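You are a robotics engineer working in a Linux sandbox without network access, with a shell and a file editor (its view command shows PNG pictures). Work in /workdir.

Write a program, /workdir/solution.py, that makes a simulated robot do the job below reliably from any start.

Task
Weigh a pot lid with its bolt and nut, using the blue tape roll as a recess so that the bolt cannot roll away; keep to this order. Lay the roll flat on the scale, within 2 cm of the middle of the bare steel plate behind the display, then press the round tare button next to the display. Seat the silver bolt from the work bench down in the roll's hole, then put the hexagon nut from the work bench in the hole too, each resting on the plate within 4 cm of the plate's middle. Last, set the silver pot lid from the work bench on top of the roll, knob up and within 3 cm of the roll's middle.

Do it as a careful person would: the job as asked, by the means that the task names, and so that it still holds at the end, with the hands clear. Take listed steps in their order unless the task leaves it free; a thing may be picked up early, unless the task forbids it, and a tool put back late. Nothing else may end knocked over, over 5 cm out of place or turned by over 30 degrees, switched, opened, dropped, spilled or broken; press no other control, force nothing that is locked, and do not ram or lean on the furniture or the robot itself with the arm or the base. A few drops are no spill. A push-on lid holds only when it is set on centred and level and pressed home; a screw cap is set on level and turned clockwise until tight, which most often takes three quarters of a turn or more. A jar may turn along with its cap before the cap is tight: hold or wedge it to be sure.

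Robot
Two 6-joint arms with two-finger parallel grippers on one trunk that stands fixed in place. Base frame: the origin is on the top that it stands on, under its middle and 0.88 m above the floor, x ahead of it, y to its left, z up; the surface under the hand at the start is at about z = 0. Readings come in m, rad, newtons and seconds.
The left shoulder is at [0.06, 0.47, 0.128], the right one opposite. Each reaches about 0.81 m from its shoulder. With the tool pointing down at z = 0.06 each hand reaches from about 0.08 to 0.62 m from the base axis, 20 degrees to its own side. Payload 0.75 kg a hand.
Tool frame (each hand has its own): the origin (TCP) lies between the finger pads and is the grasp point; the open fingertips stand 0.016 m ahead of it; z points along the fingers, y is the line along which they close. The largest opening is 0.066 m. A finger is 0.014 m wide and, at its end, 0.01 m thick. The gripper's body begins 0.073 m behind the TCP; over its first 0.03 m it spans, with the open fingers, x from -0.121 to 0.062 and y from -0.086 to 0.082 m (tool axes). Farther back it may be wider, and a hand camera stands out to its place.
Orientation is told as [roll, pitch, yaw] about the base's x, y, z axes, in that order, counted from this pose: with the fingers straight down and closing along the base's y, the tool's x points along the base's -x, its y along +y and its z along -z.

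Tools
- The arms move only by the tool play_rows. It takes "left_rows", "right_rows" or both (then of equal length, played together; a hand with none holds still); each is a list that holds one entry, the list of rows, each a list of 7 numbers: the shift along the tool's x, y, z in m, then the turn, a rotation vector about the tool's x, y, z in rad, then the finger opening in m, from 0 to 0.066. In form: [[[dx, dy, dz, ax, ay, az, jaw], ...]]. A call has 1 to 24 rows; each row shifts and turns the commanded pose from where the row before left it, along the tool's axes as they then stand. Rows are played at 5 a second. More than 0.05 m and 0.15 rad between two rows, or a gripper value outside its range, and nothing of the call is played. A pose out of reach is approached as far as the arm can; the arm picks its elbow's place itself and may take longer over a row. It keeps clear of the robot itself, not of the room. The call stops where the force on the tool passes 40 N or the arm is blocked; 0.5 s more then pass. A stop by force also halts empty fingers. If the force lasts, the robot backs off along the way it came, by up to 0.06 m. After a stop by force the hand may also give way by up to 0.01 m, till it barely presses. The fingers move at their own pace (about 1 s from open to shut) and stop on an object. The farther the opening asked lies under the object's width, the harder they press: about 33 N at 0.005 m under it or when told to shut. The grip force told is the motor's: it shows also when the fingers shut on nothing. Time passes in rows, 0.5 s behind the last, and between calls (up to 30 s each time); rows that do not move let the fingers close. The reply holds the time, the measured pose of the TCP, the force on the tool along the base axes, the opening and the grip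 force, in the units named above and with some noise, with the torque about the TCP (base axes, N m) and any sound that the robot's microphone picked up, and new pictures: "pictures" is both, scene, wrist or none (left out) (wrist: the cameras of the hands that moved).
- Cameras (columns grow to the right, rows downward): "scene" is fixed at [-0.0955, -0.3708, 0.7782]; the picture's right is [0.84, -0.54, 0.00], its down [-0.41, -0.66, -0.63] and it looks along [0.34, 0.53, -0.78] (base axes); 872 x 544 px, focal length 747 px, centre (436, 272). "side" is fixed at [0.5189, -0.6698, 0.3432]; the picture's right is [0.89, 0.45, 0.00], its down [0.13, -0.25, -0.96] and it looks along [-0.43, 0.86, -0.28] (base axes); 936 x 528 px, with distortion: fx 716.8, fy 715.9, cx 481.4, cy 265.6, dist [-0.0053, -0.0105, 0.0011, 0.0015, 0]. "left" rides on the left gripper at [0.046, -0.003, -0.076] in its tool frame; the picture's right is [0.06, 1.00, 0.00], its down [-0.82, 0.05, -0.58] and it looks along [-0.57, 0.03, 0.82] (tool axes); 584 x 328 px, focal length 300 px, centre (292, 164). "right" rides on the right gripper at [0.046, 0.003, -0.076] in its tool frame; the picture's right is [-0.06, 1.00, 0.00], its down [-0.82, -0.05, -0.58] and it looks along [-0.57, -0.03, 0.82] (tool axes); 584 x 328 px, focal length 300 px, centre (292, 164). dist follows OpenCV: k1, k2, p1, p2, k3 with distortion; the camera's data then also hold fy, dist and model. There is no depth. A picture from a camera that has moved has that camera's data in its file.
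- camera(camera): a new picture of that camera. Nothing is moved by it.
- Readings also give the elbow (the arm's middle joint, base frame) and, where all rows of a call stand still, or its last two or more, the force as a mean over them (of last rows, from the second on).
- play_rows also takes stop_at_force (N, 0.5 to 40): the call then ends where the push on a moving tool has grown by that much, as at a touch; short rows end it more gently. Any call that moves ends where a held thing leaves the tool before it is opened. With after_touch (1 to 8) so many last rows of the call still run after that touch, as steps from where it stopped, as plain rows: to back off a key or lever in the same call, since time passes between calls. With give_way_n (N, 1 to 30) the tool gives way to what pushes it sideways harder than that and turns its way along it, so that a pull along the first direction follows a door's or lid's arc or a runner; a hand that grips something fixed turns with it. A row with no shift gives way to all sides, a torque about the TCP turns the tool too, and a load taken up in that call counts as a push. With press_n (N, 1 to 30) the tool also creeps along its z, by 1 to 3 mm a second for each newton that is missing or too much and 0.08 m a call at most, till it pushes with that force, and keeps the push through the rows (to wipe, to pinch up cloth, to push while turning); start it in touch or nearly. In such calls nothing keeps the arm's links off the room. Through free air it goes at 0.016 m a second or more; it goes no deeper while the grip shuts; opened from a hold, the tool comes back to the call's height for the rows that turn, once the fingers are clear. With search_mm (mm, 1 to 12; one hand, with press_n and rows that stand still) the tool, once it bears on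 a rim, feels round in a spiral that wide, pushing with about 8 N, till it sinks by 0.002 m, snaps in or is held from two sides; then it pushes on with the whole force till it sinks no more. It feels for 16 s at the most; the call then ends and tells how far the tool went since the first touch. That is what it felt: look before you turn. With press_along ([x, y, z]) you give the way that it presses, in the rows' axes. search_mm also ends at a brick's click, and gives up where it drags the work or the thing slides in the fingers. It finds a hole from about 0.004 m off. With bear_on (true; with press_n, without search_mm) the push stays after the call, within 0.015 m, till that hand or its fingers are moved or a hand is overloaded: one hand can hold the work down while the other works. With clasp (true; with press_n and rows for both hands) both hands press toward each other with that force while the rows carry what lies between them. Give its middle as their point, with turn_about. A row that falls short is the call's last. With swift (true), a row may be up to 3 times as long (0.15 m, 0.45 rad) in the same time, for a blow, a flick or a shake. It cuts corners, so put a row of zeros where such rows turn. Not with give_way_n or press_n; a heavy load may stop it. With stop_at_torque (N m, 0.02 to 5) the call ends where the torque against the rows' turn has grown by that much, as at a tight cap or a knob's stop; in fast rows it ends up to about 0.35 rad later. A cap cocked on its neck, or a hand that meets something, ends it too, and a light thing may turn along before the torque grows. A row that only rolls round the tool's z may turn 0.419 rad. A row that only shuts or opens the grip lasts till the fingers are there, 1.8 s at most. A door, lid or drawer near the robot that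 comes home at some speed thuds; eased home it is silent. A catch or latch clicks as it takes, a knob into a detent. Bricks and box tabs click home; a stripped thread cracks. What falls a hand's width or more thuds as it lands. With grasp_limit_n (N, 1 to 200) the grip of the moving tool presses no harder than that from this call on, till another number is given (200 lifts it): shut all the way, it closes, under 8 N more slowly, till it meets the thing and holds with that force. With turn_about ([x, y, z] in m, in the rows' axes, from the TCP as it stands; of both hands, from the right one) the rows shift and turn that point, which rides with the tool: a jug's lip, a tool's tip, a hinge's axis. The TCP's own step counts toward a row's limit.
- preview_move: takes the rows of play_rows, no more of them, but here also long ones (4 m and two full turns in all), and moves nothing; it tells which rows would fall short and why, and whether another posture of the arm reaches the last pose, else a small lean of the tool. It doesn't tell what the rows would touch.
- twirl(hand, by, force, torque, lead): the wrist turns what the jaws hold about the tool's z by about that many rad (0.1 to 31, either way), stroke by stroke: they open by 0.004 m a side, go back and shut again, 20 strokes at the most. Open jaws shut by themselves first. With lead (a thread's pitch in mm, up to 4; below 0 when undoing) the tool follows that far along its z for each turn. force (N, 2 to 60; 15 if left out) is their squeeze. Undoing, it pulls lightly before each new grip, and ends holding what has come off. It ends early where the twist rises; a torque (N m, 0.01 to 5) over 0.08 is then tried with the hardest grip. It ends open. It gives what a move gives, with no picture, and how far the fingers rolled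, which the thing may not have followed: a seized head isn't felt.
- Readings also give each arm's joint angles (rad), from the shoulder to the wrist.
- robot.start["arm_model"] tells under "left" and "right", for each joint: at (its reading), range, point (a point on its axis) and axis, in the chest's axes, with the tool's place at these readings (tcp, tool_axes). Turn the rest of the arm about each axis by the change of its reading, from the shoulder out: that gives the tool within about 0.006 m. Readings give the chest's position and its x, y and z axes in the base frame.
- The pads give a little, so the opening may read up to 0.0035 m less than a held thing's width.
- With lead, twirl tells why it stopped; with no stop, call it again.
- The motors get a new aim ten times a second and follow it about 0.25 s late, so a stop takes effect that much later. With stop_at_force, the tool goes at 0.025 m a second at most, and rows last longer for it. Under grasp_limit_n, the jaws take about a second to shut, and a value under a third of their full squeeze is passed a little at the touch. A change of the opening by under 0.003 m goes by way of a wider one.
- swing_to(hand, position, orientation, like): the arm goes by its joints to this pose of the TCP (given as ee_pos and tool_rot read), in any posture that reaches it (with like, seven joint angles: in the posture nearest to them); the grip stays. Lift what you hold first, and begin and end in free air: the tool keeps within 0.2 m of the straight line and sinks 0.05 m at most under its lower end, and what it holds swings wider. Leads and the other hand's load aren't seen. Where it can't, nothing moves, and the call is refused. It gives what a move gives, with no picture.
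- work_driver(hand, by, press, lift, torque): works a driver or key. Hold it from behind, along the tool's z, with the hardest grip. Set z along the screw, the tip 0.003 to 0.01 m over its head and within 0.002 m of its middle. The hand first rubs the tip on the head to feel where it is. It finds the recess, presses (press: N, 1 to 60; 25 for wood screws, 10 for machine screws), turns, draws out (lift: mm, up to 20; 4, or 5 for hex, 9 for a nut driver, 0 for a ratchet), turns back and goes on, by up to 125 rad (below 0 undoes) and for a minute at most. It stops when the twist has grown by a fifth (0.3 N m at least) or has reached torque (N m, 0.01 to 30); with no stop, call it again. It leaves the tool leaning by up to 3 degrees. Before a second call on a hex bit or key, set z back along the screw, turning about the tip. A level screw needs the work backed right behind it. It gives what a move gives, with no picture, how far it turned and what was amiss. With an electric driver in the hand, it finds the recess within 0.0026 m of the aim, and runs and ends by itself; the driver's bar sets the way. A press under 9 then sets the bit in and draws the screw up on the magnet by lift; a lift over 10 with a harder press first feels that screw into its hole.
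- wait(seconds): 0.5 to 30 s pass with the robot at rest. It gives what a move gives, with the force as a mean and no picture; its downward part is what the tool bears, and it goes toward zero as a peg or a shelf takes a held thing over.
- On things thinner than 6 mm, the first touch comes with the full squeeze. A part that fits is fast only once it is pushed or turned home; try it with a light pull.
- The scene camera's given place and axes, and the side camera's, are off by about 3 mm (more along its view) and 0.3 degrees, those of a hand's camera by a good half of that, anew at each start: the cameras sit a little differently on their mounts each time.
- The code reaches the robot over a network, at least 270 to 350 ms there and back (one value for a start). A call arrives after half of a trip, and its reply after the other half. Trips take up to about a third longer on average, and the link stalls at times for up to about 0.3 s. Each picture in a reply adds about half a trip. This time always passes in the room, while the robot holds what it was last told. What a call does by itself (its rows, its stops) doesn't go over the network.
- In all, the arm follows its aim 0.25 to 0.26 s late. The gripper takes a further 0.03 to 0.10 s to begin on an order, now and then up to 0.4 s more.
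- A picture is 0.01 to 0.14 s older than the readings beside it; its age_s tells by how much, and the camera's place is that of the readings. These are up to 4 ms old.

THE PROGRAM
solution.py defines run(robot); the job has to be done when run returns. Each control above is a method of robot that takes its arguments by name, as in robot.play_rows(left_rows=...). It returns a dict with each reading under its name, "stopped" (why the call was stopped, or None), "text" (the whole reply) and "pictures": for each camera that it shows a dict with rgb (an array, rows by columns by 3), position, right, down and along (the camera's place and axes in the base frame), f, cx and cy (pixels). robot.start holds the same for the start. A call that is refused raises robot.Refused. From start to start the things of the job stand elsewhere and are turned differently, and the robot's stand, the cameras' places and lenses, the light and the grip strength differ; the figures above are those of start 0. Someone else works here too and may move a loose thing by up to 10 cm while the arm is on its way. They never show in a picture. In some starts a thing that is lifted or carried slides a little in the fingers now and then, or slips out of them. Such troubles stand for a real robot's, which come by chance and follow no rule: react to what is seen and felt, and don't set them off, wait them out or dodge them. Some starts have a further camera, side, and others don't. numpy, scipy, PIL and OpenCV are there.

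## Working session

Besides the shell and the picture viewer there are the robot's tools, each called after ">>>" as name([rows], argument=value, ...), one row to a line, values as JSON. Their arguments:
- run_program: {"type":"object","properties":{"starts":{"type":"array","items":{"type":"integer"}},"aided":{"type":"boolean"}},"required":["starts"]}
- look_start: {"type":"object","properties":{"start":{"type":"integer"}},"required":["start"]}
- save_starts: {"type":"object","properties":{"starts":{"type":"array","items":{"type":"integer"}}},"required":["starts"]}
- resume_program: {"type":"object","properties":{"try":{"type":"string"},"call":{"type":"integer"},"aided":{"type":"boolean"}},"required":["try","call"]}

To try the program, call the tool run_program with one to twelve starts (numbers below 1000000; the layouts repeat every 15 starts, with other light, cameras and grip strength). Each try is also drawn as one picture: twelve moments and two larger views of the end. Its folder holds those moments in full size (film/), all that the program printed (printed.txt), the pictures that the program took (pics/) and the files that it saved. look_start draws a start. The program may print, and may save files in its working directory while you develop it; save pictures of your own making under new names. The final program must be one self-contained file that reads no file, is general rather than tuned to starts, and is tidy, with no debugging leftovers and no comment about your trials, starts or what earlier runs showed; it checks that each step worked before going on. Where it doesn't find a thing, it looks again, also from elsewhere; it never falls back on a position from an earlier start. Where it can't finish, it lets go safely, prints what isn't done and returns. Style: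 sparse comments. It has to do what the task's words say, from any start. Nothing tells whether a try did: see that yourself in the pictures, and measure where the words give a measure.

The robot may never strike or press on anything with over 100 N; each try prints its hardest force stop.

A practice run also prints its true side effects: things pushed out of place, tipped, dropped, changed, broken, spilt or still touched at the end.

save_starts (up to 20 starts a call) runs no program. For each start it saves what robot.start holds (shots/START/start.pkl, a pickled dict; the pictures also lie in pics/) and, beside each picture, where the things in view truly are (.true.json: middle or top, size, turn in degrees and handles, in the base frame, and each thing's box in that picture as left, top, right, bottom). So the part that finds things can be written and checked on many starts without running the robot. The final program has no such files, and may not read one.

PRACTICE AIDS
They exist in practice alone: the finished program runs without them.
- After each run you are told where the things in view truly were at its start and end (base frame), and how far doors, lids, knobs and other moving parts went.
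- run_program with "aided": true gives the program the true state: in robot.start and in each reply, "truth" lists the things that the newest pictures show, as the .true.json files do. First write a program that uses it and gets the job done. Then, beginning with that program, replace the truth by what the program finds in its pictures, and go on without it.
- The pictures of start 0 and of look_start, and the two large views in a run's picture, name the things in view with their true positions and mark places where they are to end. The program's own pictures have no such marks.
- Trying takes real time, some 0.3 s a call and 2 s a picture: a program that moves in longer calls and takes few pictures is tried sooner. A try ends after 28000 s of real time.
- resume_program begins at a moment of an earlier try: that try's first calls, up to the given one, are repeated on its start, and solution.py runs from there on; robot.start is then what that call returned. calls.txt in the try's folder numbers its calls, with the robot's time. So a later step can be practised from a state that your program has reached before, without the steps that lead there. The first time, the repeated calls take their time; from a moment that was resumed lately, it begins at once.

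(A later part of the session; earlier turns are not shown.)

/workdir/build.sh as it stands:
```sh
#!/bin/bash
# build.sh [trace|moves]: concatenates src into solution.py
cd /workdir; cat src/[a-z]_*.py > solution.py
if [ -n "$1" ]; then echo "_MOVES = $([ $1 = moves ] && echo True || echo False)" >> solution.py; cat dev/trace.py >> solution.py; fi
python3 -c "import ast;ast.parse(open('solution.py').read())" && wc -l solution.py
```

```bash
cd /workdir && cat src/f_job.py
```

```text
# ---------------------------------------------------------------- the bench

TILTS = [np.eye(4)] + [frame(UP * 0.025 * tilt, rot(tilt * heading(yaw + 3.5 * tilt)))
                       for tilt in (0.15, 0.3) for yaw in np.radians(np.arange(0, 360, 60))]


def distinct(matches, distance):
    """The three best matches that lie apart."""
    ranked = sorted(matches, key=merit, reverse=True)
    return [m for k, m in enumerate(ranked) if all(apart(m.pose, better.pose) > distance for better in ranked[:k])][:3]


class Bench:
    """Where the things are, and how to find them."""

    def __init__(self, robot, arms):
        self.robot, self.arms = robot, arms
        self.places, self.seated = {}, []

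    def use(self, arm):
        for other in self.arms:
            if other is not arm:
                other.park()
        return arm

    def nearest(self, position):
        return min(self.arms, key=lambda arm: np.linalg.norm(arm.shoulder - position) - 0.15 * (not arm.parked))

    def shape(self, thing):
        """A thing in the posture in which it was last seen."""
        return next((shape for shape in SHAPES[thing.name] if shape in self.places), thing)

    def note(self, thing, pose):
        if thing is ROLL:
            for inner in map(self.shape, self.seated):
                self.places[inner] = frame((pose - self.places[ROLL])[:3, 3] * [1, 1, 0]) @ self.places[inner]
        self.places.pop(self.shape(thing), None)
        self.places[thing] = pose

    def floors(self, thing):
        if thing is SCALE or SCALE not in self.places:
            return [0.0]
        rim = [self.places[ROLL][2, 3] + ROLL.height] if thing.small and not thing.odd and ROLL in self.places else []
        return [0.0, SCALE.height] + rim

    def room(self, thing, points, floor):
        """The distance of each point from the other things that stand over a floor and are known for sure."""
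        others = [other for other in self.places if not other.small] + [self.shape(other) for other in self.seated]
        gaps = [other.gap(self.places[other], points, floor) for other in others if other.name != thing.name]
        return np.min(gaps + [np.ones(points.shape[:-1])], axis=0)

    def bears(self, thing, points, floor):
        """Tells at which points the thing can lie on a floor."""
        free, borne = (self.room(thing, points - UP, z) for z in (floor, floor - 0.008))
        if thing.propped:
            free[free > thing.size] = -1
        fits = (free > thing.berth) & ((borne < thing.size / 4) | (floor == 0))
        return (fits | (thing is SCALE)) & (points[..., 0] < BENCH[1] - 0.015)

    def doubt(self, thing, pose):
        """A bolt can't pass through things or stand unpropped; the scale's button and digits resemble a nut."""
        if isinstance(thing, Bolt):
            room, overlap = (self.room(thing, apply(pose, thing.body) - drop, pose[2, 3]).min() for drop in (0, UP))
            return ramp(room, 0.003, -0.001) + thing.propped * (0.3 + max(ramp(room, 0.008, 0.014), ramp(overlap, 0.001, 0.005)))
        if isinstance(thing, Nut) and SCALE in self.places:
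            x, y, _ = apply(inverse(self.places[SCALE]), pose[:3, 3]) - SCALE.button
            return 1.5 * (np.hypot(x, y) < 0.014) + 0.6 * (abs(x) < 0.016 and 0.018 < y < 0.092)
        return 0.0

    def fit(self, view, thing, pose, reach, tilts=TILTS[:1]):
        """Fits a thing that lies level or, if it is large, tilted."""
        turn = 0.15 if len(thing.turns) > 1 else 0.001
        match = view.fit(thing, pose, [0.004, 0.004, 0.002, 0.006, 0.006, turn], reach)
        if thing in (ROLL, LID) and match.likeness > 0.5:
            tilted = max((view.fit(thing, match.pose @ tilt, [0.01, 0.01, 0.01, 0.15, 0.15, turn], 8) for tilt in tilts), key=merit)
            match = tilted if tilted.score > match.score + 0.08 else match
        return match._replace(merit=match.merit * (1 - 0.35 * self.doubt(thing, match.pose)))

    def polish(self, view, thing, pose):
        best = max((self.fit(view, thing, variant @ jitter, 3 if thing.small else 6)
                    for variant in thing.variants(pose) for jitter in thing.jitters), key=merit)
        for _ in range(2 * (thing in (ROLL, LID))):
            tilted = self.fit(view, thing, best.pose, 3, TILTS)
            best = tilted if tilted.merit > best.merit + 0.05 else best
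        return best

    def search(self, view, thing, area, floors, count=4):
        poses = [pose for floor in floors
                 for pose in view.candidates(thing, area, floor, count, allowed=lambda points: self.bears(thing, points, floor))]
        found = [self.fit(view, thing, variant, 3 if thing.small else 4) for pose in poses for variant in thing.variants(pose)]
        return distinct([max(m, self.polish(view, thing, m.pose), key=merit) for m in distinct(found, thing.size)], thing.size)

    def follow(self, view, thing):
        """A thing's exact pose, if it is about where it was; else None."""
        match = self.polish(view, thing, self.places[thing])
        if match.merit > thing.sure:
            # The arms are calibrated on the scale's noted pose, so that stays as it is.
            self.note(thing, self.places[SCALE] if thing is SCALE else match.pose)
            return match.pose

    def spot(self, view, thing, guess):
        """The best match in a hand camera's view about a guess, in any posture, or None."""
        area = square(guess, 0.12)
        found = [self.polish(view, shape, self.places[shape]) for shape in SHAPES[thing.name] if shape in self.places]
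        for shape in SHAPES[thing.name]:
            found += self.search(view, shape, area, self.floors(shape))
            best = max(found, key=merit, default=None)
            if best and best.merit > best.thing.sure + 0.1:
                area = square(best.pose[:3, 3], 0.02)
        return best

    def overview(self):
        self.use(None)
        names = [name for name in ("scene", "side") if name in self.robot.start["pictures"]]
        return [View(self.robot.camera(camera=name)["pictures"][name]) for name in names]

    def survey(self, thing, views):
        """The likeliest places of a thing by the fixed cameras."""
        found = distinct([match for view in views for match in self.search(view, thing, BENCH, [0.0], 8)], 0.05)
        return [level([*m.pose[:2, 3], 0.0], yaw_of(m.pose)) for m in found if m.merit > 0.6 * thing.sure]

    def guesses(self, thing, hints, first):
        """Where to look and how to turn the hand: the last place, the fixed cameras' picks, then all over the bench."""
        yield from product([hint[:3, 3] for hint in hints], np.roll([0.0, 0.8, -0.8], -first))
        yield from ((pose[:3, 3], 0.0) for pose in self.survey(thing, self.overview()))
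        for y in (-0.16, -0.32, 0.0, 0.16, 0.32):
            yield from ((np.array([x, y, 0.0]), 0.0) for x in (0.2, 0.35))

    def view_of(self, position, distance, turn=0.0):
        arm = self.nearest(position)
        pose = arm.viewpoint(position, distance, turn)
        if pose is None:
            return None
        self.use(arm).travel(pose)
        arm.grip(WIDE)
        return arm.look()

    def find(self, thing, first=0):
        """Locates a thing with a hand camera and returns the view that shows it; first varies the side to look from."""
        hints = [self.places[shape] for shape in SHAPES[thing.name] if shape in self.places]
        for guess, turn in self.guesses(thing, hints[:1], first):
            view = self.view_of(guess, thing.distance, turn)
            if view is None:
                continue
            for other in (ROLL, LID, *self.seated):
                if other is not thing and other in self.places and apart(self.places[other], frame(guess)) < other.size + 0.06:
                    self.follow(view, other)
            match = self.spot(view, thing, guess)
            if match is None:
                continue
            expected = any(apart(match.pose, hint) < 0.006 for hint in hints)
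            if match.merit > (min(match.thing.sure, 0.48) if expected else match.thing.sure):
                self.note(match.thing, match.pose)
                return view
            if match.merit > 0.42:
                hints.append(match.pose)
        raise Trouble(f"the {thing.name} was not found")

    def calibrate(self, arm, scale):
        """Sights the scale from several sides; tells whether one set of offsets fits all the views."""
        side, shots = -np.sign(self.use(arm).shoulder[1]), []
        for distance, turn in [(0.33, -0.8), (0.3, 0.0), (0.27, 0.8), (0.23, -0.3)]:
            pose = arm.viewpoint(apply(scale, [-0.012, 0, 0]), distance, turn * side)
            if pose is not None:
                arm.travel(pose, min(pose[2, 3], 0.17))
                view = arm.look()
                shots.append((arm.angles, view))
        models = [Calibration(arm.chain, arm.model.nominal) for _ in shots]
        merits = [model.learn(shots[k:] + shots[:k], scale) for k, model in enumerate(models)]
        if len(shots) < 3 or np.min(merits, axis=1).max() < SCALE.sure:
            return False
        arm.model = models[np.sum(merits, axis=1).argmax()]
        return True

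    def learn(self):
        """Calibrates both arms on the scale, which must stay put meanwhile, and finds the things roughly."""
        views = self.overview()
        for attempt in range(4):
            self.places.clear()
            self.places.update((SCALE, pose) for pose in self.survey(SCALE, views)[:1])
            if SCALE not in self.places or attempt > 1:
                self.find(SCALE)
            scale = self.places[SCALE]
            sighted = all(self.calibrate(arm, scale) for arm in self.arms[::-1])
            earlier, views = views, self.overview()
            before, after = (max((self.fit(view, SCALE, scale, 3) for view in seen), key=merit) for seen in (earlier, views))
            if sighted and after.merit > 0.7 * before.merit:
                for thing in (ROLL, LID, BOLT, NUT):
                    self.places.update((thing, pose) for pose in self.survey(thing, views)[:1])
                return
        raise Trouble("the scale could not be sighted")

    def reads_zero(self, view):
        """Whether the display's writing is as short as "0 g"; None if it cannot be seen."""
        scale = self.follow(view, SCALE) if view else None
        if scale is None:
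            return None
        y, x = np.meshgrid(np.linspace(0.028, -0.028, 113), np.linspace(-0.0757, -0.0957, 41))
        points = apply(scale, np.dstack([x, y, np.full_like(x, SCALE.height)]))
        if not view.shows(points.reshape(-1, 3)).all():
            return None
        grey = sample(view.rgb, view.project(points))[..., 1].astype(float)
        dark, light = np.percentile(grey, [2, 75])
        inked = np.flatnonzero((grey < (dark + light) / 2)[:, 4:-4].sum(0) > 2)
        return np.ptp(inked) * 0.0005 < 0.03 if len(inked) and dark < 0.8 * light else None


# ---------------------------------------------------------------- the job

# The grip is the tool's pose in the thing's frame.
Hold = namedtuple("Hold", "arm thing grip width")
BODY = np.array([[x, y, -0.073] for x in np.linspace(-0.121, 0.062, 5) for y in (-0.086, 0.0, 0.082)])
CARRY, TRIES = 0.065, 12


class Job:
    def __init__(self, robot):
        self.arms = [Arm(robot, hand) for hand in ("right", "left")]
        self.bench = Bench(robot, self.arms)
        self.places, self.homes, self.failed, self.load = self.bench.places, {}, [], None

    def costs(self, arm, thing, tools, jaw, floor, poses=None):
        """How awkward each tool pose is: by reach, wrist roll, lean and nearness to other things."""
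        spread = lambda poses, points: np.einsum("nij,mj->nmi", poses[:, :3, :3], points) + poses[:, None, :3, 3]
        lifted = tools.copy()
        lifted[:, 2, 3] += CARRY - floor
        reach, roll = arm.strain(lifted)
        cost = 3 * np.clip((reach - 0.555) / 0.03, 0, None) ** 2 + (roll / 1.5) ** 4 + 6 * (1 + tools[:, 2, 2])
        cost[(reach > arm.REACH) | (np.abs(roll) > 2.4)] = np.inf
        heights = np.r_[0:0.031:0.005, 0.045, 0.06]
        points = spread(tools, np.vstack([finger_points(jaw, side, 0.001, heights, (0.014, 0.01)) for side in (-1, 1)] + [BODY]))
        cost += 1e4 * np.maximum(-0.001 - points[..., 2].min(1), 0)
        if poses is not None and thing.small:
            points = np.hstack([points, spread(poses, thing.hull)])
        for other, pose in self.places.items():
            if other is not thing:
                cost += 20 * np.exp(-other.gap(pose, points, floor).min(1) / 0.003)
        body = spread(tools, BODY)
        behind = np.maximum(BENCH[1] + 0.025 - body[..., 0], body[..., 2] - 0.15).min(1)
        trunk = np.hypot(body[..., 0], body[..., 1]).min(1) - 0.05
        return cost + 8 * np.exp(-behind / 0.01) + 8 * np.exp(-trunk / 0.01)

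    def plate(self):
        return self.places[SCALE] @ frame(SCALE.plate)

    def goals(self, thing, arm, back):
        """The poses in which a thing may be set down: for the job, or back where it came from."""
        if back:
            return np.array([self.homes[thing.name] @ level(0, turn) @ thing.topple for turn in thing.alike])
        if thing is ROLL:
            return np.array([level([*self.plate()[:2, 3], SCALE.height], turn) for turn in thing.alike])
        hole = np.array([*self.places[ROLL][:2, 3], SCALE.height])
        if thing is LID:
            return np.array([level(hole + UP * (ROLL.height - LID.hollow), turn) for turn in thing.alike])
        if thing is BOLT:
            # Across the other arm's way and a little towards it, to leave room for the nut.
            way = next(other for other in self.arms if other is not arm).bearing(hole)
            return np.array([level(hole - 0.008 * heading(way), way + turn) @ frame([0.001, 0, 0]) for turn in (-np.pi / 2, np.pi / 2)])
        spots = hole + np.vstack([arc(radius, 0, count)[:-1] for radius, count in ((0.007, 8), (0.011, 16), (0.015, 24), (0.019, 24))])
        spots = spots[np.linalg.norm(spots - self.plate()[:3, 3], axis=1) < 0.031]
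        return np.array([level(spot, turn) for spot in spots for turn in ROUND])

    def placing(self, hold, back=False):
        """The cost and the pose of the best way to set down a thing held so."""
        arm, thing, grip, width = hold
        poses = self.goals(thing, arm, back)
        costs = self.costs(arm, thing, poses @ grip, width + 0.007, poses[0, 2, 3], poses)
        return costs.min(), poses[costs.argmin()]

    def plan(self, thing, back):
        """The best hold and opening for both taking and placing, and whether to go by way of the thing's old place."""
        pose, options, least, best = self.settle(thing), [], np.inf, None
        stances = list(product((0, np.pi), np.radians([0, 8, 16, 24] + [-8, -16] * thing.small)))
        for arm, pinch, share in product(self.arms, thing.pinches, (1, 0.5)):
            jaw = min(pinch.width + 2 * share * thing.slack, WIDE)
            grips = np.array([hand_pose(pinch.tip + UP * 0.005 * abs(lean), pinch.turn + flip, lean) for flip, lean in stances])
            costs = self.costs(arm, thing, pose @ grips, jaw, pose[2, 3]) + pinch.cost + 4 * (1 - share)
            for tool in self.failed:
                costs += 3 * np.exp(-(((pose @ grips - tool) * [2, 2, 2, 60]) ** 2).sum((1, 2)))
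            options += [(cost, Hold(arm, thing, grip, pinch.width), jaw) for cost, grip in zip(costs, grips)]
        astray = thing.small and apart(pose, self.homes.get(thing.name, pose)) > 0.04
        for cost, hold, jaw in sorted(options, key=lambda option: option[0]):
            if cost < least and hold.arm.solve(pose @ hold.grip) is not None:
                for detour in {back, back or astray}:
                    total = cost + self.placing(hold, detour)[0] + 5 * detour
                    least, best = (total, (hold, jaw, detour)) if total < least else (least, best)
        if best is None:
            raise Trouble(f"the {thing.name} is out of reach")
        return best

    def settle(self, thing):
        """Puts a thing's noted pose level on its floor, unless it is clearly tilted or raised."""
        pose = self.places[thing]
        floor = min(self.bench.floors(thing), key=lambda z: abs(z - pose[2, 3]))
        if tilt_of(pose) < 0.06 and abs(floor - pose[2, 3]) < 0.005:
            self.places[thing] = level([*pose[:2, 3], floor], yaw_of(pose))
        return self.places[thing]

    def pick(self, hold, jaw):
        arm, thing, grip, width = hold
        planned = self.places[thing]
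        self.bench.use(arm).travel(raised(planned @ grip @ frame([0.02, 0, 0]), 0.055))
        arm.grip(WIDE)
        if self.bench.follow(arm.look(), thing) is None:
            raise Mishap("it is no longer there")
        pose = self.settle(thing)
        if abs(wrap(yaw_of(pose) - yaw_of(planned))) > 2:
            grip = thing.variants(np.eye(4))[1] @ grip
        self.failed.append(pose @ grip)
        arm.grip(jaw)
        if not arm.lower(pose @ grip, [0.03, 0.015, 0.006, 0.0]) and arm.pose[2, 3] > (pose @ grip)[2, 3] + thing.height / 2:
            raise Mishap("the fingers met something")
        arm.grip(0.0)
        if not width - 0.006 < arm.opening < width + 0.005:
            raise Mishap("the grasp missed")
        self.failed.pop()
        self.homes.setdefault(thing.name, pose)
        off = (inverse(pose) @ arm.pose - grip)[:3, 3]
        arm.held, self.load = arm.opening, hold._replace(grip=frame(off - (off @ grip[:3, 1]) * grip[:3, 1]) @ grip)

    def carry(self, back):
        """Lifts the load and brings it over its goal."""
        arm, thing, grip, _ = self.load
        height = max(CARRY, self.places[thing][2, 3] + 0.025) + grip[2, 3]
        goal = self.placing(self.load, back)[1]
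        arm.rise(height)
        arm.travel(raised(goal @ grip, CARRY - goal[2, 3]), height)
        return goal

    def set_down(self, goal):
        """Lowers the load till it is borne; tells whether that was at about the right height."""
        arm, thing, grip, _ = self.load
        borne = not arm.lower(goal @ grip, [0.034, 0.022, 0.013, 0.005]) or arm.touch(0.014, 0.0025)
        return borne and arm.pose[2, 3] - (goal @ grip)[2, 3] < (0.005 if thing.small else 0.018)

    def release(self):
        """Opens the fingers, notes where the load has been left, and lifts the hand clear."""
        (arm, thing, grip, _), self.load = self.load, None
        self.places[thing] = arm.pose @ inverse(grip)
        arm.grip(arm.opening + (0.009 if thing.small else 0.02))
        arm.rise(max(arm.CRUISE, arm.pose[2, 3] + 0.05))

    def place(self):
        arm, thing = self.load[:2]
        for _ in range(3):
            goal = self.carry(False)
            if thing.small:
                if self.bench.follow(arm.look(), ROLL) is None:
                    raise Mishap("the roll is no longer there")
                goal = self.placing(self.load)[1]
            if self.set_down(goal):
                return self.release()
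        raise Mishap("it does not come to rest in its place")

    def back_off(self):
        """Takes back to the bench what is still held, and lifts the hands clear."""
        if self.load:
            arm = self.load.arm
            for step in (lambda: self.set_down(self.carry(True)), lambda: arm.touch(0.15, 0.004)):
                with suppress(Mishap):
                    if arm.held and step():
                        break
            with suppress(Mishap):
                self.release()
        for arm in self.arms:
            with suppress(Mishap):
                if not arm.parked:
                    arm.grip(max(arm.opening + 0.009, arm.jaw))
                    arm.rise(arm.CRUISE)

    def in_place(self, thing, slack=0.0):
        pose, plate = self.places[thing], self.plate()
        over = pose[2, 3] - SCALE.height
        if thing is ROLL:
            return apart(pose, plate) < 0.013 + slack and abs(over) < 0.005 + slack and tilt_of(pose) < 0.08 + 10 * slack
        if thing is LID:
            return apart(pose, self.places[ROLL]) < 0.02 and 0.002 < over < 0.02 and tilt_of(pose) < 0.12
        inside = np.linalg.norm((apply(pose, thing.hull) - self.places[ROLL][:3, 3])[:, :2], axis=1).max() < ROLL.hole + 0.004
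        return inside and (thing is BOLT or thing.name == NUT.name) and apart(pose, plate) < 0.036 and abs(over) < 0.006

    def restore(self):
        """Brings a displaced roll back to the middle and sees to what was in it."""
        print("roll: it has been displaced")
        seated, self.bench.seated = self.bench.seated, []
        for thing in [ROLL, *seated]:
            self.put(thing)

    def put(self, thing):
        mishaps = 0
        for attempt in range(TRIES + 1):
            try:
                view = self.bench.find(thing, mishaps)
                shape = self.bench.shape(thing)
                covering = thing is LID and apart(self.places[LID], self.places[ROLL]) < 0.125
                for base in (SCALE, ROLL)[:1 if thing is ROLL or covering else 2] * (attempt > 0):
                    if self.bench.follow(view, base) is None:
                        self.bench.find(base)
                if thing is not ROLL and not covering and not self.in_place(ROLL, 0.005):
                    self.restore()
                elif self.in_place(shape):
                    self.bench.seated += [thing] * thing.small
                    return
                elif attempt < TRIES:
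                    hold, jaw, back = self.plan(shape, covering or thing is BOLT and shape.odd)
                    self.pick(hold, jaw)
                    self.back_off() if back else self.place()
            except Mishap as mishap:
                print(f"{thing.name}: {mishap}")
                mishaps += 1
                self.back_off()
        raise Trouble(f"the {thing.name} could not be put in its place")

    def tare(self):
        for attempt in range(5):
            try:
                button = apply(self.settle(SCALE), SCALE.button)
                arm = self.bench.use(self.bench.nearest(button))
                tools = np.array([hand_pose(button, turn) for turn in ROUND])
                tool = tools[self.costs(arm, None, tools, 0.0, SCALE.height).argmin()]
                arm.travel(raised(tool, 0.06))
                arm.grip(0.0)
                if arm.lower(tool, [0.028, 0.013, 0.004]):
                    arm.touch(0.012, 0.004 + 0.001 * attempt)
                arm.rise(arm.CRUISE)
                for turn in (0.0, 0.7, -0.7):
                    zero = self.bench.reads_zero(self.bench.view_of(apply(self.places[SCALE], SCALE.display[:4].mean(0)), 0.21, turn))
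                    if zero is not None:
                        break
                if zero:
                    return
                self.bench.find(SCALE)
            except Mishap as mishap:
                print(f"tare: {mishap}")
                self.back_off()
        raise Trouble("the scale does not read zero")


def run(robot):
    job = Job(robot)
    steps = [("finding the things", job.bench.learn), ("roll on the scale", lambda: job.put(ROLL)), ("tare", job.tare),
             ("bolt in the roll", lambda: job.put(BOLT)), ("nut in the roll", lambda: job.put(NUT)),
             ("lid on the roll", lambda: job.put(LID))]
    try:
        while steps:
            steps[0][1]()
            steps.pop(0)
        print("Done.")
    except (Trouble, Mishap, robot.Refused) as trouble:
        print(f"Stopped: {trouble}. Not done: {', '.join(name for name, _ in steps)}.")
        with suppress(robot.Refused):
            job.back_off()
    for arm in job.arms:
        with suppress(Mishap, robot.Refused):
            arm.park()
```

```bash
cd /workdir && cat dev/trace.py && ./build.sh trace && tail -3 solution.py && cat dev/dbg.py
```

```text
# ================= dev tracing (not in the final file)
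import pickle, traceback, time as _time
_print, _OUT = print, open('trace.txt', 'w')
def print(*a):
    _print(*a, file=_OUT, flush=True)
    if not str(a[0])[:1].isdigit() and not str(a[0]).startswith(' '):
        _print(*a)
_NAMES = {'scale': 'kitchen scale', 'roll': 'masking tape', 'lid': 'metal lid', 'nut': 'nut', 'bolt': 'bolt'}
_LOG, _STATE = [], dict(truth={}, calls=0, time=0.0, stack=[], reply=None)


class _Robot:
    def __init__(s, robot):
        s.robot, s.start, s.Refused = robot, robot.start, robot.Refused
        s.note(robot.start)
        if 'arm_model' not in s.start or len(s.start.get('pictures') or {}) < 3:
            s.start = dict(s.start, pictures={})
            for n in ('scene', 'side', 'left', 'right'):
                try: s.start['pictures'][n] = robot.camera(camera=n)['pictures'][n]
                except robot.Refused: pass

        if np.random.default_rng().random() < globals().get('_NOSIDE', 0):
            s.start = dict(s.start, pictures={k: v for k, v in s.start['pictures'].items() if k != 'side'})
        print('CAMERAS', *s.start['pictures'])

    def note(s, r):
        for t in r.get('truth') or []:
            o = _STATE['truth'].get(t['name'])
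            load = getattr(_STATE.get('job'), 'load', None)
            if load and load.arm.held and t['name'] == _NAMES[load.thing.name] and load.arm.hand + '_ee_pos' in r:
                arm = load.arm; tool = arm.model.tool(arm.chain.solve(read_pose(r, arm.hand), np.array(r[arm.hand + '_joint angles'])[JOINTS]))
                rel = np.r_[apply(inverse(tool), t['centre'] + _STATE.get('off', 0)) * 1e3, t['tilt']]
                if _STATE.get('rel', (None,))[0] is load and (np.abs(rel - _STATE['rel'][1]) > [2.6, 2.6, 2.6, 5]).any():
                    print('   SLIDE', _STATE['calls'], t['name'], np.round(_STATE['rel'][1], 1), np.round(rel, 1), 'o%.1f' % (r[arm.hand + '_opening'] * 1e3))
                _STATE['rel'] = load, rel
            elif o and 'centre' in t and t['name'] in _NAMES.values() and np.linalg.norm(np.subtract(o['centre'], t['centre'])) > 0.006:
                print('   MOVED', _STATE['calls'], t['name'], o['centre'], '->', t['centre'], 'tilt', t.get('tilt'))
            _STATE['truth'][t['name']] = t
        _STATE['time'] = r.get('time', _STATE['time'])
        if 'left_ee_pos' in r:
            _STATE['reply'] = r
        if r.get('stopped'):
            print('   STOP', _STATE['calls'], r['stopped'])
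        elif r.get('text') and not r['text'].startswith('time') and 'left_ee_pos' in r:
            print('   TEXT', _STATE['calls'], r['text'].split('time:')[0][:250])
        for line in (r.get('text') or '').split('\n'):
            if 'sound' in line or 'heard' in line:
                print('   SOUND', _STATE['calls'], line)

    def __getattr__(s, name):
        def call(**k):
            _STATE['calls'] += 1
            r = getattr(s.robot, name)(**k)
            s.note(r)
            return r
        return call


def _true(thing):
    t = _STATE['truth'].get(_NAMES[thing.name])
    return None if t is None else level(np.array([t['centre'][0], t['centre'][1], t['centre'][2] - thing.height / 2]) + _STATE.get('off', 0), np.radians(t['yaw'] + (90 if thing is SCALE else 0)))


def _fmt(x):
    if isinstance(x, Match):
        return 'M%d(%s m%.2f l%.2f)' % (SHAPES[x.thing.name].index(x.thing), _fmt(x.pose), x.merit, x.likeness)
    if isinstance(x, np.ndarray) and x.shape == (4, 4):
        if x[2, 2] < 0:
            return '[%.1f %.1f %.1f y%.0f lean%.0f]' % (*x[:3, 3] * 1e3, np.degrees(wrap(yaw_of(x) + np.pi)), 180 - np.degrees(tilt_of(x)))
        return '[%.1f %.1f %.1f y%.0f t%.0f]' % (*x[:3, 3] * 1e3, np.degrees(yaw_of(x)), np.degrees(tilt_of(x)))
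    if isinstance(x, np.ndarray):
        return np.array2string(x, precision=3, suppress_small=True) if x.size < 8 else 'arr'
    if isinstance(x, (Thing,)):
        return x.name + (str(SHAPES[x.name].index(x)) if x.odd else '')
    if isinstance(x, Arm):
        return x.hand
    if isinstance(x, View):
        return 'V%s' % getattr(x, 'index', '')
    if isinstance(x, (list, tuple)):
        return '(' + ' '.join(_fmt(y) for y in x[:3]) + ')'
    if isinstance(x, (float, np.floating)):
        return '%.4g' % x
    return str(x)


def _wrap(cls, name, show=True):
    if not hasattr(cls, name):
        return
    f = getattr(cls, name)

    def g(self, *a, **k):
        _STATE['stack'].append(name + ':' + ','.join(x.name for x in a + tuple(h.thing for h in a if isinstance(h, Hold)) if isinstance(x, Thing)))
        try:
            out = f(self, *a, **k)
        except Exception as e:
            if show: print('%d %s %s !! %s' % (_STATE['calls'], name, ' '.join(map(_fmt, a)), e))
            raise
        finally:
            _STATE['stack'].pop()
        extra = ''
        if cls is Arm:
            extra = ' at %s o%.1f' % (_fmt(self.pose), self.opening * 1e3)
            if name in ('move', 'lower'):
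                extra = ' err %s' % np.round(twist_between(a[0], self.pose)[:3] * 1e3, 1)
        if name == 'follow':
            extra = ' ' + _fmt(_STATE['fit'])
        if name == 'spot': a = a[:2]
        if name == 'search': a = a[:2]; out_show = out[:1] + [m for m in out if apart(m.pose, out[0].pose) > 0.015][:1]
        if name in ('bolt_grip', 'set_down', 'pick') and self.load and _true(self.load.thing) is not None:
            t = _STATE['truth'][_NAMES[self.load.thing.name]]
            extra = ' grip %s o%.1f' % (_fmt(self.load.grip), self.load.arm.opening * 1e3)
        for x in a + tuple(h.thing for h in a if isinstance(h, Hold)):
            if isinstance(x, Thing) and _true(x) is not None:
                extra += ' true ' + _fmt(_true(x)) + ' t%s' % _STATE['truth'][_NAMES[x.name]]['tilt']
        if show:
            print('%d %s%s %s -> %s%s' % (_STATE['calls'], '  ' * (cls is Arm), name, ' '.join(map(_fmt, a)), _fmt(out_show if name == 'search' else out), extra))
        if isinstance(out, View) or (isinstance(out, list) and out and isinstance(out[0], View)):
            for v in out if isinstance(out, list) else [out]:
                if hasattr(v, 'index'): continue
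                v.index = len(_LOG)
                _LOG.append(dict(jpg=cv2.imencode('.png', v.rgb)[1], valid=np.packbits(v.valid), pose=v.pose, focal=v.focal, centre=v.centre, dist=v.dist,
                                 tag='/'.join(_STATE['stack']), call=_STATE['calls'], truth=dict(_STATE['truth']),
                                 tool=self.pose if cls is Arm else None, angles=getattr(self, 'angles', None), off=_STATE.get('off'), opening=getattr(self, 'opening', None), hand=getattr(self, 'hand', None),
                                 shapes={t.name: SHAPES[t.name].index(t) for t in _STATE['job'].places}, places={t.name: p for t, p in _STATE['job'].places.items()}))
        return out
    setattr(cls, name, g)


for _n in 'move touch lower'.split():
    _wrap(Arm, _n, _n != 'move' or _MOVES)
_wrap(Arm, 'look', False)
for _n in 'overview calibrate find learn'.split():
    _wrap(Bench, _n, False)
for _n in 'survey spot follow reads_zero'.split():
    _wrap(Bench, _n)
_wrap(Job, 'put', False)
for _n in 'plan pick tare in_place set_down place restore'.split():
    _wrap(Job, _n)
_fit = Bench.polish
def _fit2(self, *a):
    _STATE['fit'] = _fit(self, *a)
    return _STATE['fit']
Bench.polish = _fit2
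_cal = Bench.calibrate
def _cal2(self, arm, scale):
    ok = _cal(self, arm, scale)
    _STATE['off'] = 0
    if _true(SCALE) is not None: _STATE['off'] = (scale - _true(SCALE))[:3, 3] * [1, 1, 0]
    print('   cal', ok, np.round(arm.model.values * 1e3).astype(int).tolist(), 'off', np.round(np.multiply(_STATE.get('off', 0), 1e3), 1))
    return ok
Bench.calibrate = _cal2
_carry, _DONE = Job.carry, {}
def _carry2(self, back):
    arm, thing, grip, _ = self.load
    plan = globals().get('_DROPS', {}).get(thing.name, [])
    n = _DONE.get(thing.name, 0)
    if back or n >= len(plan):
        return _carry(self, back)
    _DONE[thing.name] = n + 1
    rng = np.random.default_rng()
    height = max(CARRY, self.places[thing][2, 3] + 0.025) + grip[2, 3]
    goal = self.placing(self.load, back)[1]
    way = (self.homes[thing.name] - goal)[:3, 3] * [1, 1, 0]
    d = rng.uniform(*plan[n])
    arm.rise(height)
    arm.travel(raised(frame(way / np.linalg.norm(way) * d) @ goal @ grip, CARRY - goal[2, 3]), height)
    print('DROP %s at %.0f mm' % (thing.name, d * 1e3))
    arm.grip(arm.opening + 0.012)
    arm.play(arm.rest(5))
    raise Mishap('dropped on purpose')
Job.carry = _carry2
_init = Job.__init__
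def _init2(self, robot):
    _STATE['job'] = self
    _init(self, robot)
Job.__init__ = _init2
_run = run


def run(robot):
    t0 = _time.time()
    try:
        _run(_Robot(robot))
    except BaseException:
        print(traceback.format_exc())
    print('END calls %d time %.0f real %.0f' % (_STATE['calls'], _STATE['time'], _time.time() - t0))
    pickle.dump(_LOG, open('views.pkl', 'wb'))
1412 solution.py
        print(traceback.format_exc())
    print('END calls %d time %.0f real %.0f' % (_STATE['calls'], _STATE['time'], _time.time() - t0))
    pickle.dump(_LOG, open('views.pkl', 'wb'))
from views import *
def fmt(x):
    if isinstance(x,Match): return 'M(%s m%.2f s%.2f l%.2f)'%(fmt(x.pose),x.merit,x.score,x.likeness)
    return '[%.1f %.1f %.1f y%.0f t%.0f]' % (*x[:3, 3] * 1e3, np.degrees(yaw_of(x)), np.degrees(tilt_of(x)))
def bench(v):
    b=Bench(None,[]); b.places.update(places(v)); return b
def truth(v,t): return true_pose(list(v.d['truth'].values()),t)
import glob, os
RUNS=sorted(os.path.basename(p) for p in glob.glob('/workdir/runs/00[56]_start*')+glob.glob('/workdir/runs/011_start*'))
def with_angles(run):
    """wrist views with .angles; arms"""
    V=views(run); n=int(run.split('start')[1]); d,T=load(n)
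    class R: start=d
    arms={h:Arm(R,h) for h in ('left','right')}
    for h,arm in arms.items():
        js=[f for f in sorted(glob.glob(f'/workdir/runs/{run}/pics/*_{h}.json')) if not os.path.basename(f).startswith('000')]
        vs=[v for v in V if v.d['hand']==h]; seen=[]; k=-1
        for v in vs:
            if v.d['call'] not in seen: seen.append(v.d['call']); k+=1
            if k>=len(js): v.angles=None; continue
            pose=camera_pose({a:np.array(b) for a,b in json.load(open(js[k])).items()})@inverse(arm.model.nominal)
            v.angles=arm.solve(pose)
    return V,arms,T
```

>>> run_program(starts=[28,29,30,31,32,33,34,35], aided=true)

```text
start 28: the program ran to its end; ended at 302 s after 151 calls; force stops 0; side effects: none; picture: runs/014_start28/film.png
truly, at the start (base frame, m): masking tape middle [0.331, -0.214, 0.013], turned -164.0 degrees; kitchen scale pan top [0.323, -0.031, 0.018], turned -90.0 degrees; kitchen scale tare button middle [0.219, -0.086, 0.019], slid to -0.0 (shut 0.0, open 0.002); bolt middle [0.213, -0.194, 0.009], turned 90.0 degrees; nut middle [0.237, 0.181, 0.004], turned 119.0 degrees; metal lid middle [0.35, 0.17, 0.031], turned -90.0 degrees; kitchen scale middle [0.305, -0.031, 0.009], turned -90.0 degrees; copper drum middle [0.588, -0.189, 0.072], turned -70.0 degrees; sanding block middle [0.27, 0.32, 0.015], turned -10.0 degrees; hand brush middle [0.4, 0.42, 0.039], turned -87.0 degrees; polish tin middle [0.265, 0.47, 0.014], turned -80.0 degrees
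truly, at the end (base frame, m): masking tape middle [0.321, -0.031, 0.031], turned -165.0 degrees; kitchen scale pan top [0.323, -0.031, 0.018], turned -90.0 degrees; kitchen scale tare button middle [0.219, -0.086, 0.019], slid to -0.0 (shut 0.0, open 0.002); bolt middle [0.317, -0.023, 0.027], turned 26.0 degrees; nut middle [0.33, -0.039, 0.022], turned 60.0 degrees; metal lid middle [0.323, -0.033, 0.058], turned -90.0 degrees; polish tin middle [0.265, 0.47, 0.014], turned -80.0 degrees; sanding block middle [0.27, 0.32, 0.015], turned -10.0 degrees; hand brush middle [0.4, 0.42, 0.039], turned -87.0 degrees; degreaser bottle trigger middle [0.375, 0.659, 0.18], turned to -0.0 degrees (shut 0.0, open 20.0); degreaser bottle middle [0.385, 0.63, 0.112], turned -70.0 degrees; index card middle [0.25, 0.65, 0.001], turned -86.0 degrees; ink pad middle [0.143, 0.675, 0.008], turned 0.0 degrees; copper drum middle [0.6, 0.44, 0.072], turned -90.0 degrees; pot handle middle [0.046, 0.703, 0.008], turned -81.0 degrees; copper drum middle [0.62, -0.508, 0.072], turned -20.0 degrees
truly, parts that move: kitchen scale tare button slides from 0 (shut) to 2 (open) mm: -0 at the start, -0 to 2 on the way, -0 at the end; degreaser bottle trigger turns from 0 (shut) to 20 (open) degrees: -0 at the start, -0 to -0 on the way, -0 at the end
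CAMERAS scene right left side
Done.
END calls 151 time 302 real 555

start 29: the program ran to its end; ended at 315 s after 157 calls; force stops 0; side effects: none; picture: runs/014_start29/film.png
truly, at the start (base frame, m): masking tape middle [0.336, -0.199, 0.013], turned -172.0 degrees; kitchen scale pan top [0.323, -0.031, 0.018], turned -90.0 degrees; kitchen scale tare button middle [0.219, -0.086, 0.019], slid to -0.0 (shut 0.0, open 0.002); bolt middle [0.205, -0.23, 0.009], turned 49.0 degrees; nut middle [0.231, 0.217, 0.004], turned -2.0 degrees; metal lid middle [0.35, 0.17, 0.031], turned -90.0 degrees; kitchen scale middle [0.305, -0.031, 0.009], turned -90.0 degrees; copper drum middle [0.588, -0.189, 0.072], turned -70.0 degrees; sanding block middle [0.27, 0.32, 0.015], turned -10.0 degrees; hand brush middle [0.4, 0.42, 0.039], turned -87.0 degrees; copper drum middle [0.62, -0.508, 0.072], turned -20.0 degrees; polish tin middle [0.265, 0.47, 0.014], turned -80.0 degrees
truly, at the end (base frame, m): masking tape middle [0.322, -0.032, 0.031], turned -171.0 degrees; kitchen scale pan top [0.323, -0.031, 0.018], turned -90.0 degrees; kitchen scale tare button middle [0.219, -0.086, 0.019], slid to -0.0 (shut 0.0, open 0.002); bolt middle [0.32, -0.023, 0.027], turned 27.0 degrees; nut middle [0.33, -0.046, 0.022], turned 1.0 degrees; metal lid middle [0.324, -0.031, 0.058], turned -89.0 degrees; polish tin middle [0.265, 0.47, 0.014], turned -80.0 degrees; sanding block middle [0.27, 0.32, 0.015], turned -10.0 degrees; hand brush middle [0.4, 0.42, 0.039], turned -87.0 degrees; degreaser bottle trigger middle [0.375, 0.659, 0.18], turned to -0.0 degrees (shut 0.0, open 20.0); degreaser bottle middle [0.385, 0.63, 0.112], turned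 -70.0 degrees; index card middle [0.25, 0.65, 0.001], turned -86.0 degrees; ink pad middle [0.143, 0.675, 0.008], turned 0.0 degrees; copper drum middle [0.6, 0.44, 0.072], turned -90.0 degrees; pot handle middle [0.046, 0.703, 0.008], turned -81.0 degrees; copper drum middle [0.62, -0.508, 0.072], turned -20.0 degrees
truly, parts that move: kitchen scale tare button slides from 0 (shut) to 2 (open) mm: -0 at the start, -0 to 2 on the way, -0 at the end; degreaser bottle trigger turns from 0 (shut) to 20 (open) degrees: -0 at the start, -0 to -0 on the way, -0 at the end
CAMERAS scene right left side
roll: it is no longer there
Done.
END calls 157 time 315 real 576

start 30: the program ran to its end; ended at 300 s after 153 calls; force stops 0; side effects: none; picture: runs/014_start30/film.png
truly, at the start (base frame, m): masking tape middle [0.34, -0.16, 0.013], turned -90.0 degrees; kitchen scale pan top [0.323, 0.019, 0.018], turned -90.0 degrees; kitchen scale tare button middle [0.219, -0.036, 0.019], slid to -0.0 (shut 0.0, open 0.002); bolt middle [0.228, -0.146, 0.009], turned 22.0 degrees; nut middle [0.237, 0.224, 0.004], turned 120.0 degrees; metal lid middle [0.35, 0.22, 0.031], turned -90.0 degrees; kitchen scale middle [0.305, 0.019, 0.009], turned -90.0 degrees; copper drum middle [0.588, -0.139, 0.072], turned -70.0 degrees; sanding block middle [0.27, 0.37, 0.015], turned -10.0 degrees; hand brush middle [0.4, 0.47, 0.039], turned -87.0 degrees; polish tin middle [0.265, 0.52, 0.014], turned -80.0 degrees; copper drum middle [0.62, -0.458, 0.072], turned -20.0 degrees
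truly, at the end (base frame, m): masking tape middle [0.324, 0.022, 0.031], turned -105.0 degrees; kitchen scale pan top [0.323, 0.019, 0.018], turned -90.0 degrees; kitchen scale tare button middle [0.219, -0.036, 0.019], slid to -0.0 (shut 0.0, open 0.002); bolt middle [0.321, 0.03, 0.027], turned 30.0 degrees; nut middle [0.341, 0.007, 0.022], turned 76.0 degrees; metal lid middle [0.325, 0.022, 0.058], turned -90.0 degrees; sanding block middle [0.27, 0.37, 0.015], turned -10.0 degrees; polish tin middle [0.265, 0.52, 0.014], turned -80.0 degrees; hand brush middle [0.4, 0.47, 0.039], turned -87.0 degrees; degreaser bottle middle [0.385, 0.68, 0.112], turned -70.0 degrees; index card middle [0.25, 0.7, 0.001], turned -86.0 degrees; ink pad middle [0.143, 0.725, 0.008], turned 0.0 degrees; copper drum middle [0.6, 0.49, 0.072], turned -90.0 degrees; copper drum middle [0.62, -0.458, 0.072], turned -20.0 degrees
truly, parts that move: kitchen scale tare button slides from 0 (shut) to 2 (open) mm: -0 at the start, -0 to 2 on the way, -0 at the end
CAMERAS scene right left side
Done.
END calls 153 time 300 real 571

start 31: the program ran to its end; ended at 304 s after 153 calls; force stops 0; side effects: none; picture: runs/014_start31/film.png
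truly, at the start (base frame, m): masking tape middle [0.332, -0.29, 0.013], turned -119.0 degrees; kitchen scale pan top [0.323, -0.081, 0.018], turned -90.0 degrees; kitchen scale tare button middle [0.219, -0.136, 0.019], slid to -0.0 (shut 0.0, open 0.002); bolt middle [0.182, -0.258, 0.009], turned 148.0 degrees; nut middle [0.208, 0.027, 0.004], turned 74.0 degrees; metal lid middle [0.35, 0.12, 0.031], turned -90.0 degrees; kitchen scale middle [0.305, -0.081, 0.009], turned -90.0 degrees; sanding block middle [0.27, 0.27, 0.015], turned -10.0 degrees; copper drum middle [0.588, -0.239, 0.072], turned -70.0 degrees; hand brush middle [0.4, 0.37, 0.039], turned -87.0 degrees; copper drum middle [0.62, -0.558, 0.072], turned -20.0 degrees
truly, at the end (base frame, m): masking tape middle [0.32, -0.081, 0.031], turned -120.0 degrees; kitchen scale pan top [0.323, -0.081, 0.018], turned -90.0 degrees; kitchen scale tare button middle [0.219, -0.136, 0.019], slid to -0.0 (shut 0.0, open 0.002); bolt middle [0.317, -0.074, 0.027], turned 24.0 degrees; nut middle [0.331, -0.091, 0.022], turned 119.0 degrees; metal lid middle [0.321, -0.082, 0.058], turned -76.0 degrees; polish tin middle [0.265, 0.42, 0.014], turned -80.0 degrees; degreaser bottle middle [0.385, 0.58, 0.112], turned -70.0 degrees; hand brush middle [0.4, 0.37, 0.039], turned -87.0 degrees; sanding block middle [0.27, 0.27, 0.015], turned -10.0 degrees; index card middle [0.25, 0.6, 0.001], turned -86.0 degrees; ink pad middle [0.143, 0.625, 0.008], turned 0.0 degrees; pot handle middle [0.046, 0.653, 0.008], turned -81.0 degrees; copper drum middle [0.6, 0.39, 0.072], turned -90.0 degrees; steel parts dish middle [0.235, 0.76, 0.021], turned -90.0 degrees; rubber stamp middle [0.385, 0.73, 0.039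], turned -90.0 degrees
truly, parts that move: kitchen scale tare button slides from 0 (shut) to 2 (open) mm: -0 at the start, -0 to 2 on the way, -0 at the end
CAMERAS scene right left side
Done.
END calls 153 time 304 real 580

start 32: the program ran to its end; ended at 309 s after 150 calls; force stops 0; side effects: none; picture: runs/014_start32/film.png
truly, at the start (base frame, m): masking tape middle [0.311, -0.214, 0.013], turned -94.0 degrees; kitchen scale pan top [0.323, -0.031, 0.018], turned -90.0 degrees; kitchen scale tare button middle [0.219, -0.086, 0.019], slid to -0.0 (shut 0.0, open 0.002); bolt middle [0.191, -0.207, 0.009], turned -44.0 degrees; nut middle [0.24, 0.094, 0.004], turned 171.0 degrees; metal lid middle [0.35, 0.17, 0.031], turned -90.0 degrees; kitchen scale middle [0.305, -0.031, 0.009], turned -90.0 degrees; copper drum middle [0.588, -0.189, 0.072], turned -70.0 degrees; sanding block middle [0.27, 0.32, 0.015], turned -10.0 degrees; hand brush middle [0.4, 0.42, 0.039], turned -87.0 degrees; copper drum middle [0.62, -0.508, 0.072], turned -20.0 degrees; polish tin middle [0.265, 0.47, 0.014], turned -80.0 degrees; copper drum middle [0.6, 0.44, 0.072], turned -90.0 degrees
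truly, at the end (base frame, m): masking tape middle [0.323, -0.035, 0.031], turned -84.0 degrees; kitchen scale pan top [0.323, -0.031, 0.018], turned -90.0 degrees; kitchen scale tare button middle [0.219, -0.086, 0.019], slid to -0.0 (shut 0.0, open 0.002); bolt middle [0.318, -0.027, 0.027], turned -153.0 degrees; nut middle [0.33, -0.054, 0.022], turned 165.0 degrees; metal lid middle [0.324, -0.036, 0.058], turned -90.0 degrees; polish tin middle [0.265, 0.47, 0.014], turned -80.0 degrees; sanding block middle [0.27, 0.32, 0.015], turned -10.0 degrees; hand brush middle [0.4, 0.42, 0.039], turned -87.0 degrees; degreaser bottle middle [0.385, 0.63, 0.112], turned -70.0 degrees; index card middle [0.25, 0.65, 0.001], turned -86.0 degrees; ink pad middle [0.143, 0.675, 0.008], turned 0.0 degrees; copper drum middle [0.6, 0.44, 0.072], turned -90.0 degrees; copper drum middle [0.62, -0.508, 0.072], turned -20.0 degrees
truly, parts that move: kitchen scale tare button slides from 0 (shut) to 2 (open) mm: -0 at the start, -0 to 2 on the way, -0 at the end
CAMERAS scene right left side
Done.
END calls 150 time 309 real 564

start 33: the program ran to its end; ended at 308 s after 151 calls; force stops 0; side effects: none; picture: runs/014_start33/film.png
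truly, at the start (base frame, m): masking tape middle [0.322, -0.234, 0.013], turned 8.0 degrees; kitchen scale pan top [0.323, -0.031, 0.018], turned -90.0 degrees; kitchen scale tare button middle [0.219, -0.086, 0.019], slid to -0.0 (shut 0.0, open 0.002); bolt middle [0.193, -0.177, 0.009], turned -90.0 degrees; nut middle [0.219, 0.165, 0.004], turned -26.0 degrees; metal lid middle [0.35, 0.17, 0.031], turned -90.0 degrees; kitchen scale middle [0.305, -0.031, 0.009], turned -90.0 degrees; copper drum middle [0.588, -0.189, 0.072], turned -70.0 degrees; sanding block middle [0.27, 0.32, 0.015], turned -10.0 degrees; hand brush middle [0.4, 0.42, 0.039], turned -87.0 degrees; copper drum middle [0.62, -0.508, 0.072], turned -20.0 degrees
truly, at the end (base frame, m): masking tape middle [0.321, -0.033, 0.031], turned 6.0 degrees; kitchen scale pan top [0.323, -0.031, 0.018], turned -90.0 degrees; kitchen scale tare button middle [0.219, -0.086, 0.019], slid to -0.0 (shut 0.0, open 0.002); bolt middle [0.314, -0.024, 0.027], turned -153.0 degrees; nut middle [0.325, -0.05, 0.022], turned -75.0 degrees; metal lid middle [0.321, -0.034, 0.058], turned -90.0 degrees; polish tin middle [0.265, 0.47, 0.014], turned -80.0 degrees; sanding block middle [0.27, 0.32, 0.015], turned -10.0 degrees; hand brush middle [0.4, 0.42, 0.039], turned -87.0 degrees; copper drum middle [0.6, 0.44, 0.072], turned -90.0 degrees; copper drum middle [0.62, -0.508, 0.072], turned -20.0 degrees
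truly, parts that move: kitchen scale tare button slides from 0 (shut) to 2 (open) mm: -0 at the start, -0 to 2 on the way, -0 at the end
CAMERAS scene right left side
Done.
END calls 151 time 308 real 559

start 34: the program ran to its end; ended at 444 s after 220 calls; force stops 0; side effects: none; picture: runs/014_start34/film.png
truly, at the start (base frame, m): masking tape middle [0.324, -0.296, 0.013], turned -59.0 degrees; kitchen scale pan top [0.323, -0.081, 0.018], turned -90.0 degrees; kitchen scale tare button middle [0.219, -0.136, 0.019], slid to -0.0 (shut 0.0, open 0.002); bolt middle [0.192, -0.23, 0.009], turned 3.0 degrees; nut middle [0.232, 0.14, 0.004], turned 150.0 degrees; metal lid middle [0.35, 0.12, 0.031], turned -90.0 degrees; kitchen scale middle [0.305, -0.081, 0.009], turned -90.0 degrees; copper drum middle [0.588, -0.239, 0.072], turned -70.0 degrees; sanding block middle [0.27, 0.27, 0.015], turned -10.0 degrees; hand brush middle [0.4, 0.37, 0.039], turned -87.0 degrees; copper drum middle [0.62, -0.558, 0.072], turned -20.0 degrees
truly, at the end (base frame, m): masking tape middle [0.323, -0.082, 0.031], turned -60.0 degrees; kitchen scale pan top [0.323, -0.081, 0.018], turned -90.0 degrees; kitchen scale tare button middle [0.219, -0.136, 0.019], slid to -0.0 (shut 0.0, open 0.002); bolt middle [0.32, -0.073, 0.025], turned 22.0 degrees; nut middle [0.336, -0.093, 0.022], turned 120.0 degrees; metal lid middle [0.327, -0.079, 0.058], turned -62.0 degrees; degreaser bottle trigger middle [0.375, 0.609, 0.18], turned to -0.0 degrees (shut 0.0, open 20.0); polish tin middle [0.265, 0.42, 0.014], turned -80.0 degrees; degreaser bottle middle [0.385, 0.58, 0.112], turned -70.0 degrees; hand brush middle [0.4, 0.37, 0.039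], turned -87.0 degrees; sanding block middle [0.27, 0.27, 0.015], turned -10.0 degrees; index card middle [0.25, 0.6, 0.001], turned -86.0 degrees; ink pad middle [0.143, 0.625, 0.008], turned 0.0 degrees; pot handle middle [0.046, 0.653, 0.008], turned -81.0 degrees; copper drum middle [0.6, 0.39, 0.072], turned -90.0 degrees; rubber stamp middle [0.385, 0.73, 0.039], turned -90.0 degrees
truly, parts that move: kitchen scale tare button slides from 0 (shut) to 2 (open) mm: -0 at the start, -0 to 2 on the way, -0 at the end; degreaser bottle trigger turns from 0 (shut) to 20 (open) degrees: -0 at the start, -0 to -0 on the way, -0 at the end
CAMERAS scene right left side
bolt: it slipped out of the fingers
lid: it slipped out of the fingers
lid: it slipped out of the fingers
Done.
END calls 220 time 444 real 813

start 35: the program ran to its end; ended at 317 s after 152 calls; force stops 0; side effects: none; picture: runs/014_start35/film.png
truly, at the start (base frame, m): masking tape middle [0.325, -0.226, 0.013], turned -66.0 degrees; kitchen scale pan top [0.323, -0.031, 0.018], turned -90.0 degrees; kitchen scale tare button middle [0.219, -0.086, 0.019], slid to -0.0 (shut 0.0, open 0.002); bolt middle [0.197, -0.218, 0.009], turned -149.0 degrees; nut middle [0.207, 0.079, 0.004], turned -6.0 degrees; metal lid middle [0.38, 0.164, 0.031], turned -91.0 degrees; kitchen scale middle [0.305, -0.031, 0.009], turned -90.0 degrees; copper drum middle [0.588, -0.189, 0.072], turned -70.0 degrees; sanding block middle [0.27, 0.32, 0.015], turned -10.0 degrees; hand brush middle [0.4, 0.42, 0.039], turned -87.0 degrees; copper drum middle [0.62, -0.508, 0.072], turned -20.0 degrees
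truly, at the end (base frame, m): masking tape middle [0.323, -0.028, 0.031], turned -33.0 degrees; kitchen scale pan top [0.323, -0.031, 0.018], turned -90.0 degrees; kitchen scale tare button middle [0.219, -0.086, 0.019], slid to -0.0 (shut 0.0, open 0.002); bolt middle [0.316, -0.02, 0.027], turned -153.0 degrees; nut middle [0.33, -0.048, 0.022], turned -14.0 degrees; metal lid middle [0.325, -0.028, 0.058], turned -151.0 degrees; polish tin middle [0.265, 0.47, 0.014], turned -80.0 degrees; sanding block middle [0.27, 0.32, 0.015], turned -10.0 degrees; hand brush middle [0.4, 0.42, 0.039], turned -87.0 degrees; degreaser bottle trigger middle [0.375, 0.659, 0.18], turned to -0.0 degrees (shut 0.0, open 20.0); degreaser bottle middle [0.385, 0.63, 0.112], turned -70.0 degrees; index card middle [0.25, 0.65, 0.001], turned -86.0 degrees; ink pad middle [0.143, 0.675, 0.008], turned 0.0 degrees; copper drum middle [0.6, 0.44, 0.072], turned -90.0 degrees; pot handle middle [0.046, 0.703, 0.008], turned -81.0 degrees; copper drum middle [0.62, -0.508, 0.072], turned -20.0 degrees
truly, parts that move: kitchen scale tare button slides from 0 (shut) to 2 (open) mm: -0 at the start, -0 to 2 on the way, -0 at the end; degreaser bottle trigger turns from 0 (shut) to 20 (open) degrees: -0 at the start, -0 to -0 on the way, -0 at the end
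CAMERAS scene right left side
Done.
END calls 152 time 317 real 604
```

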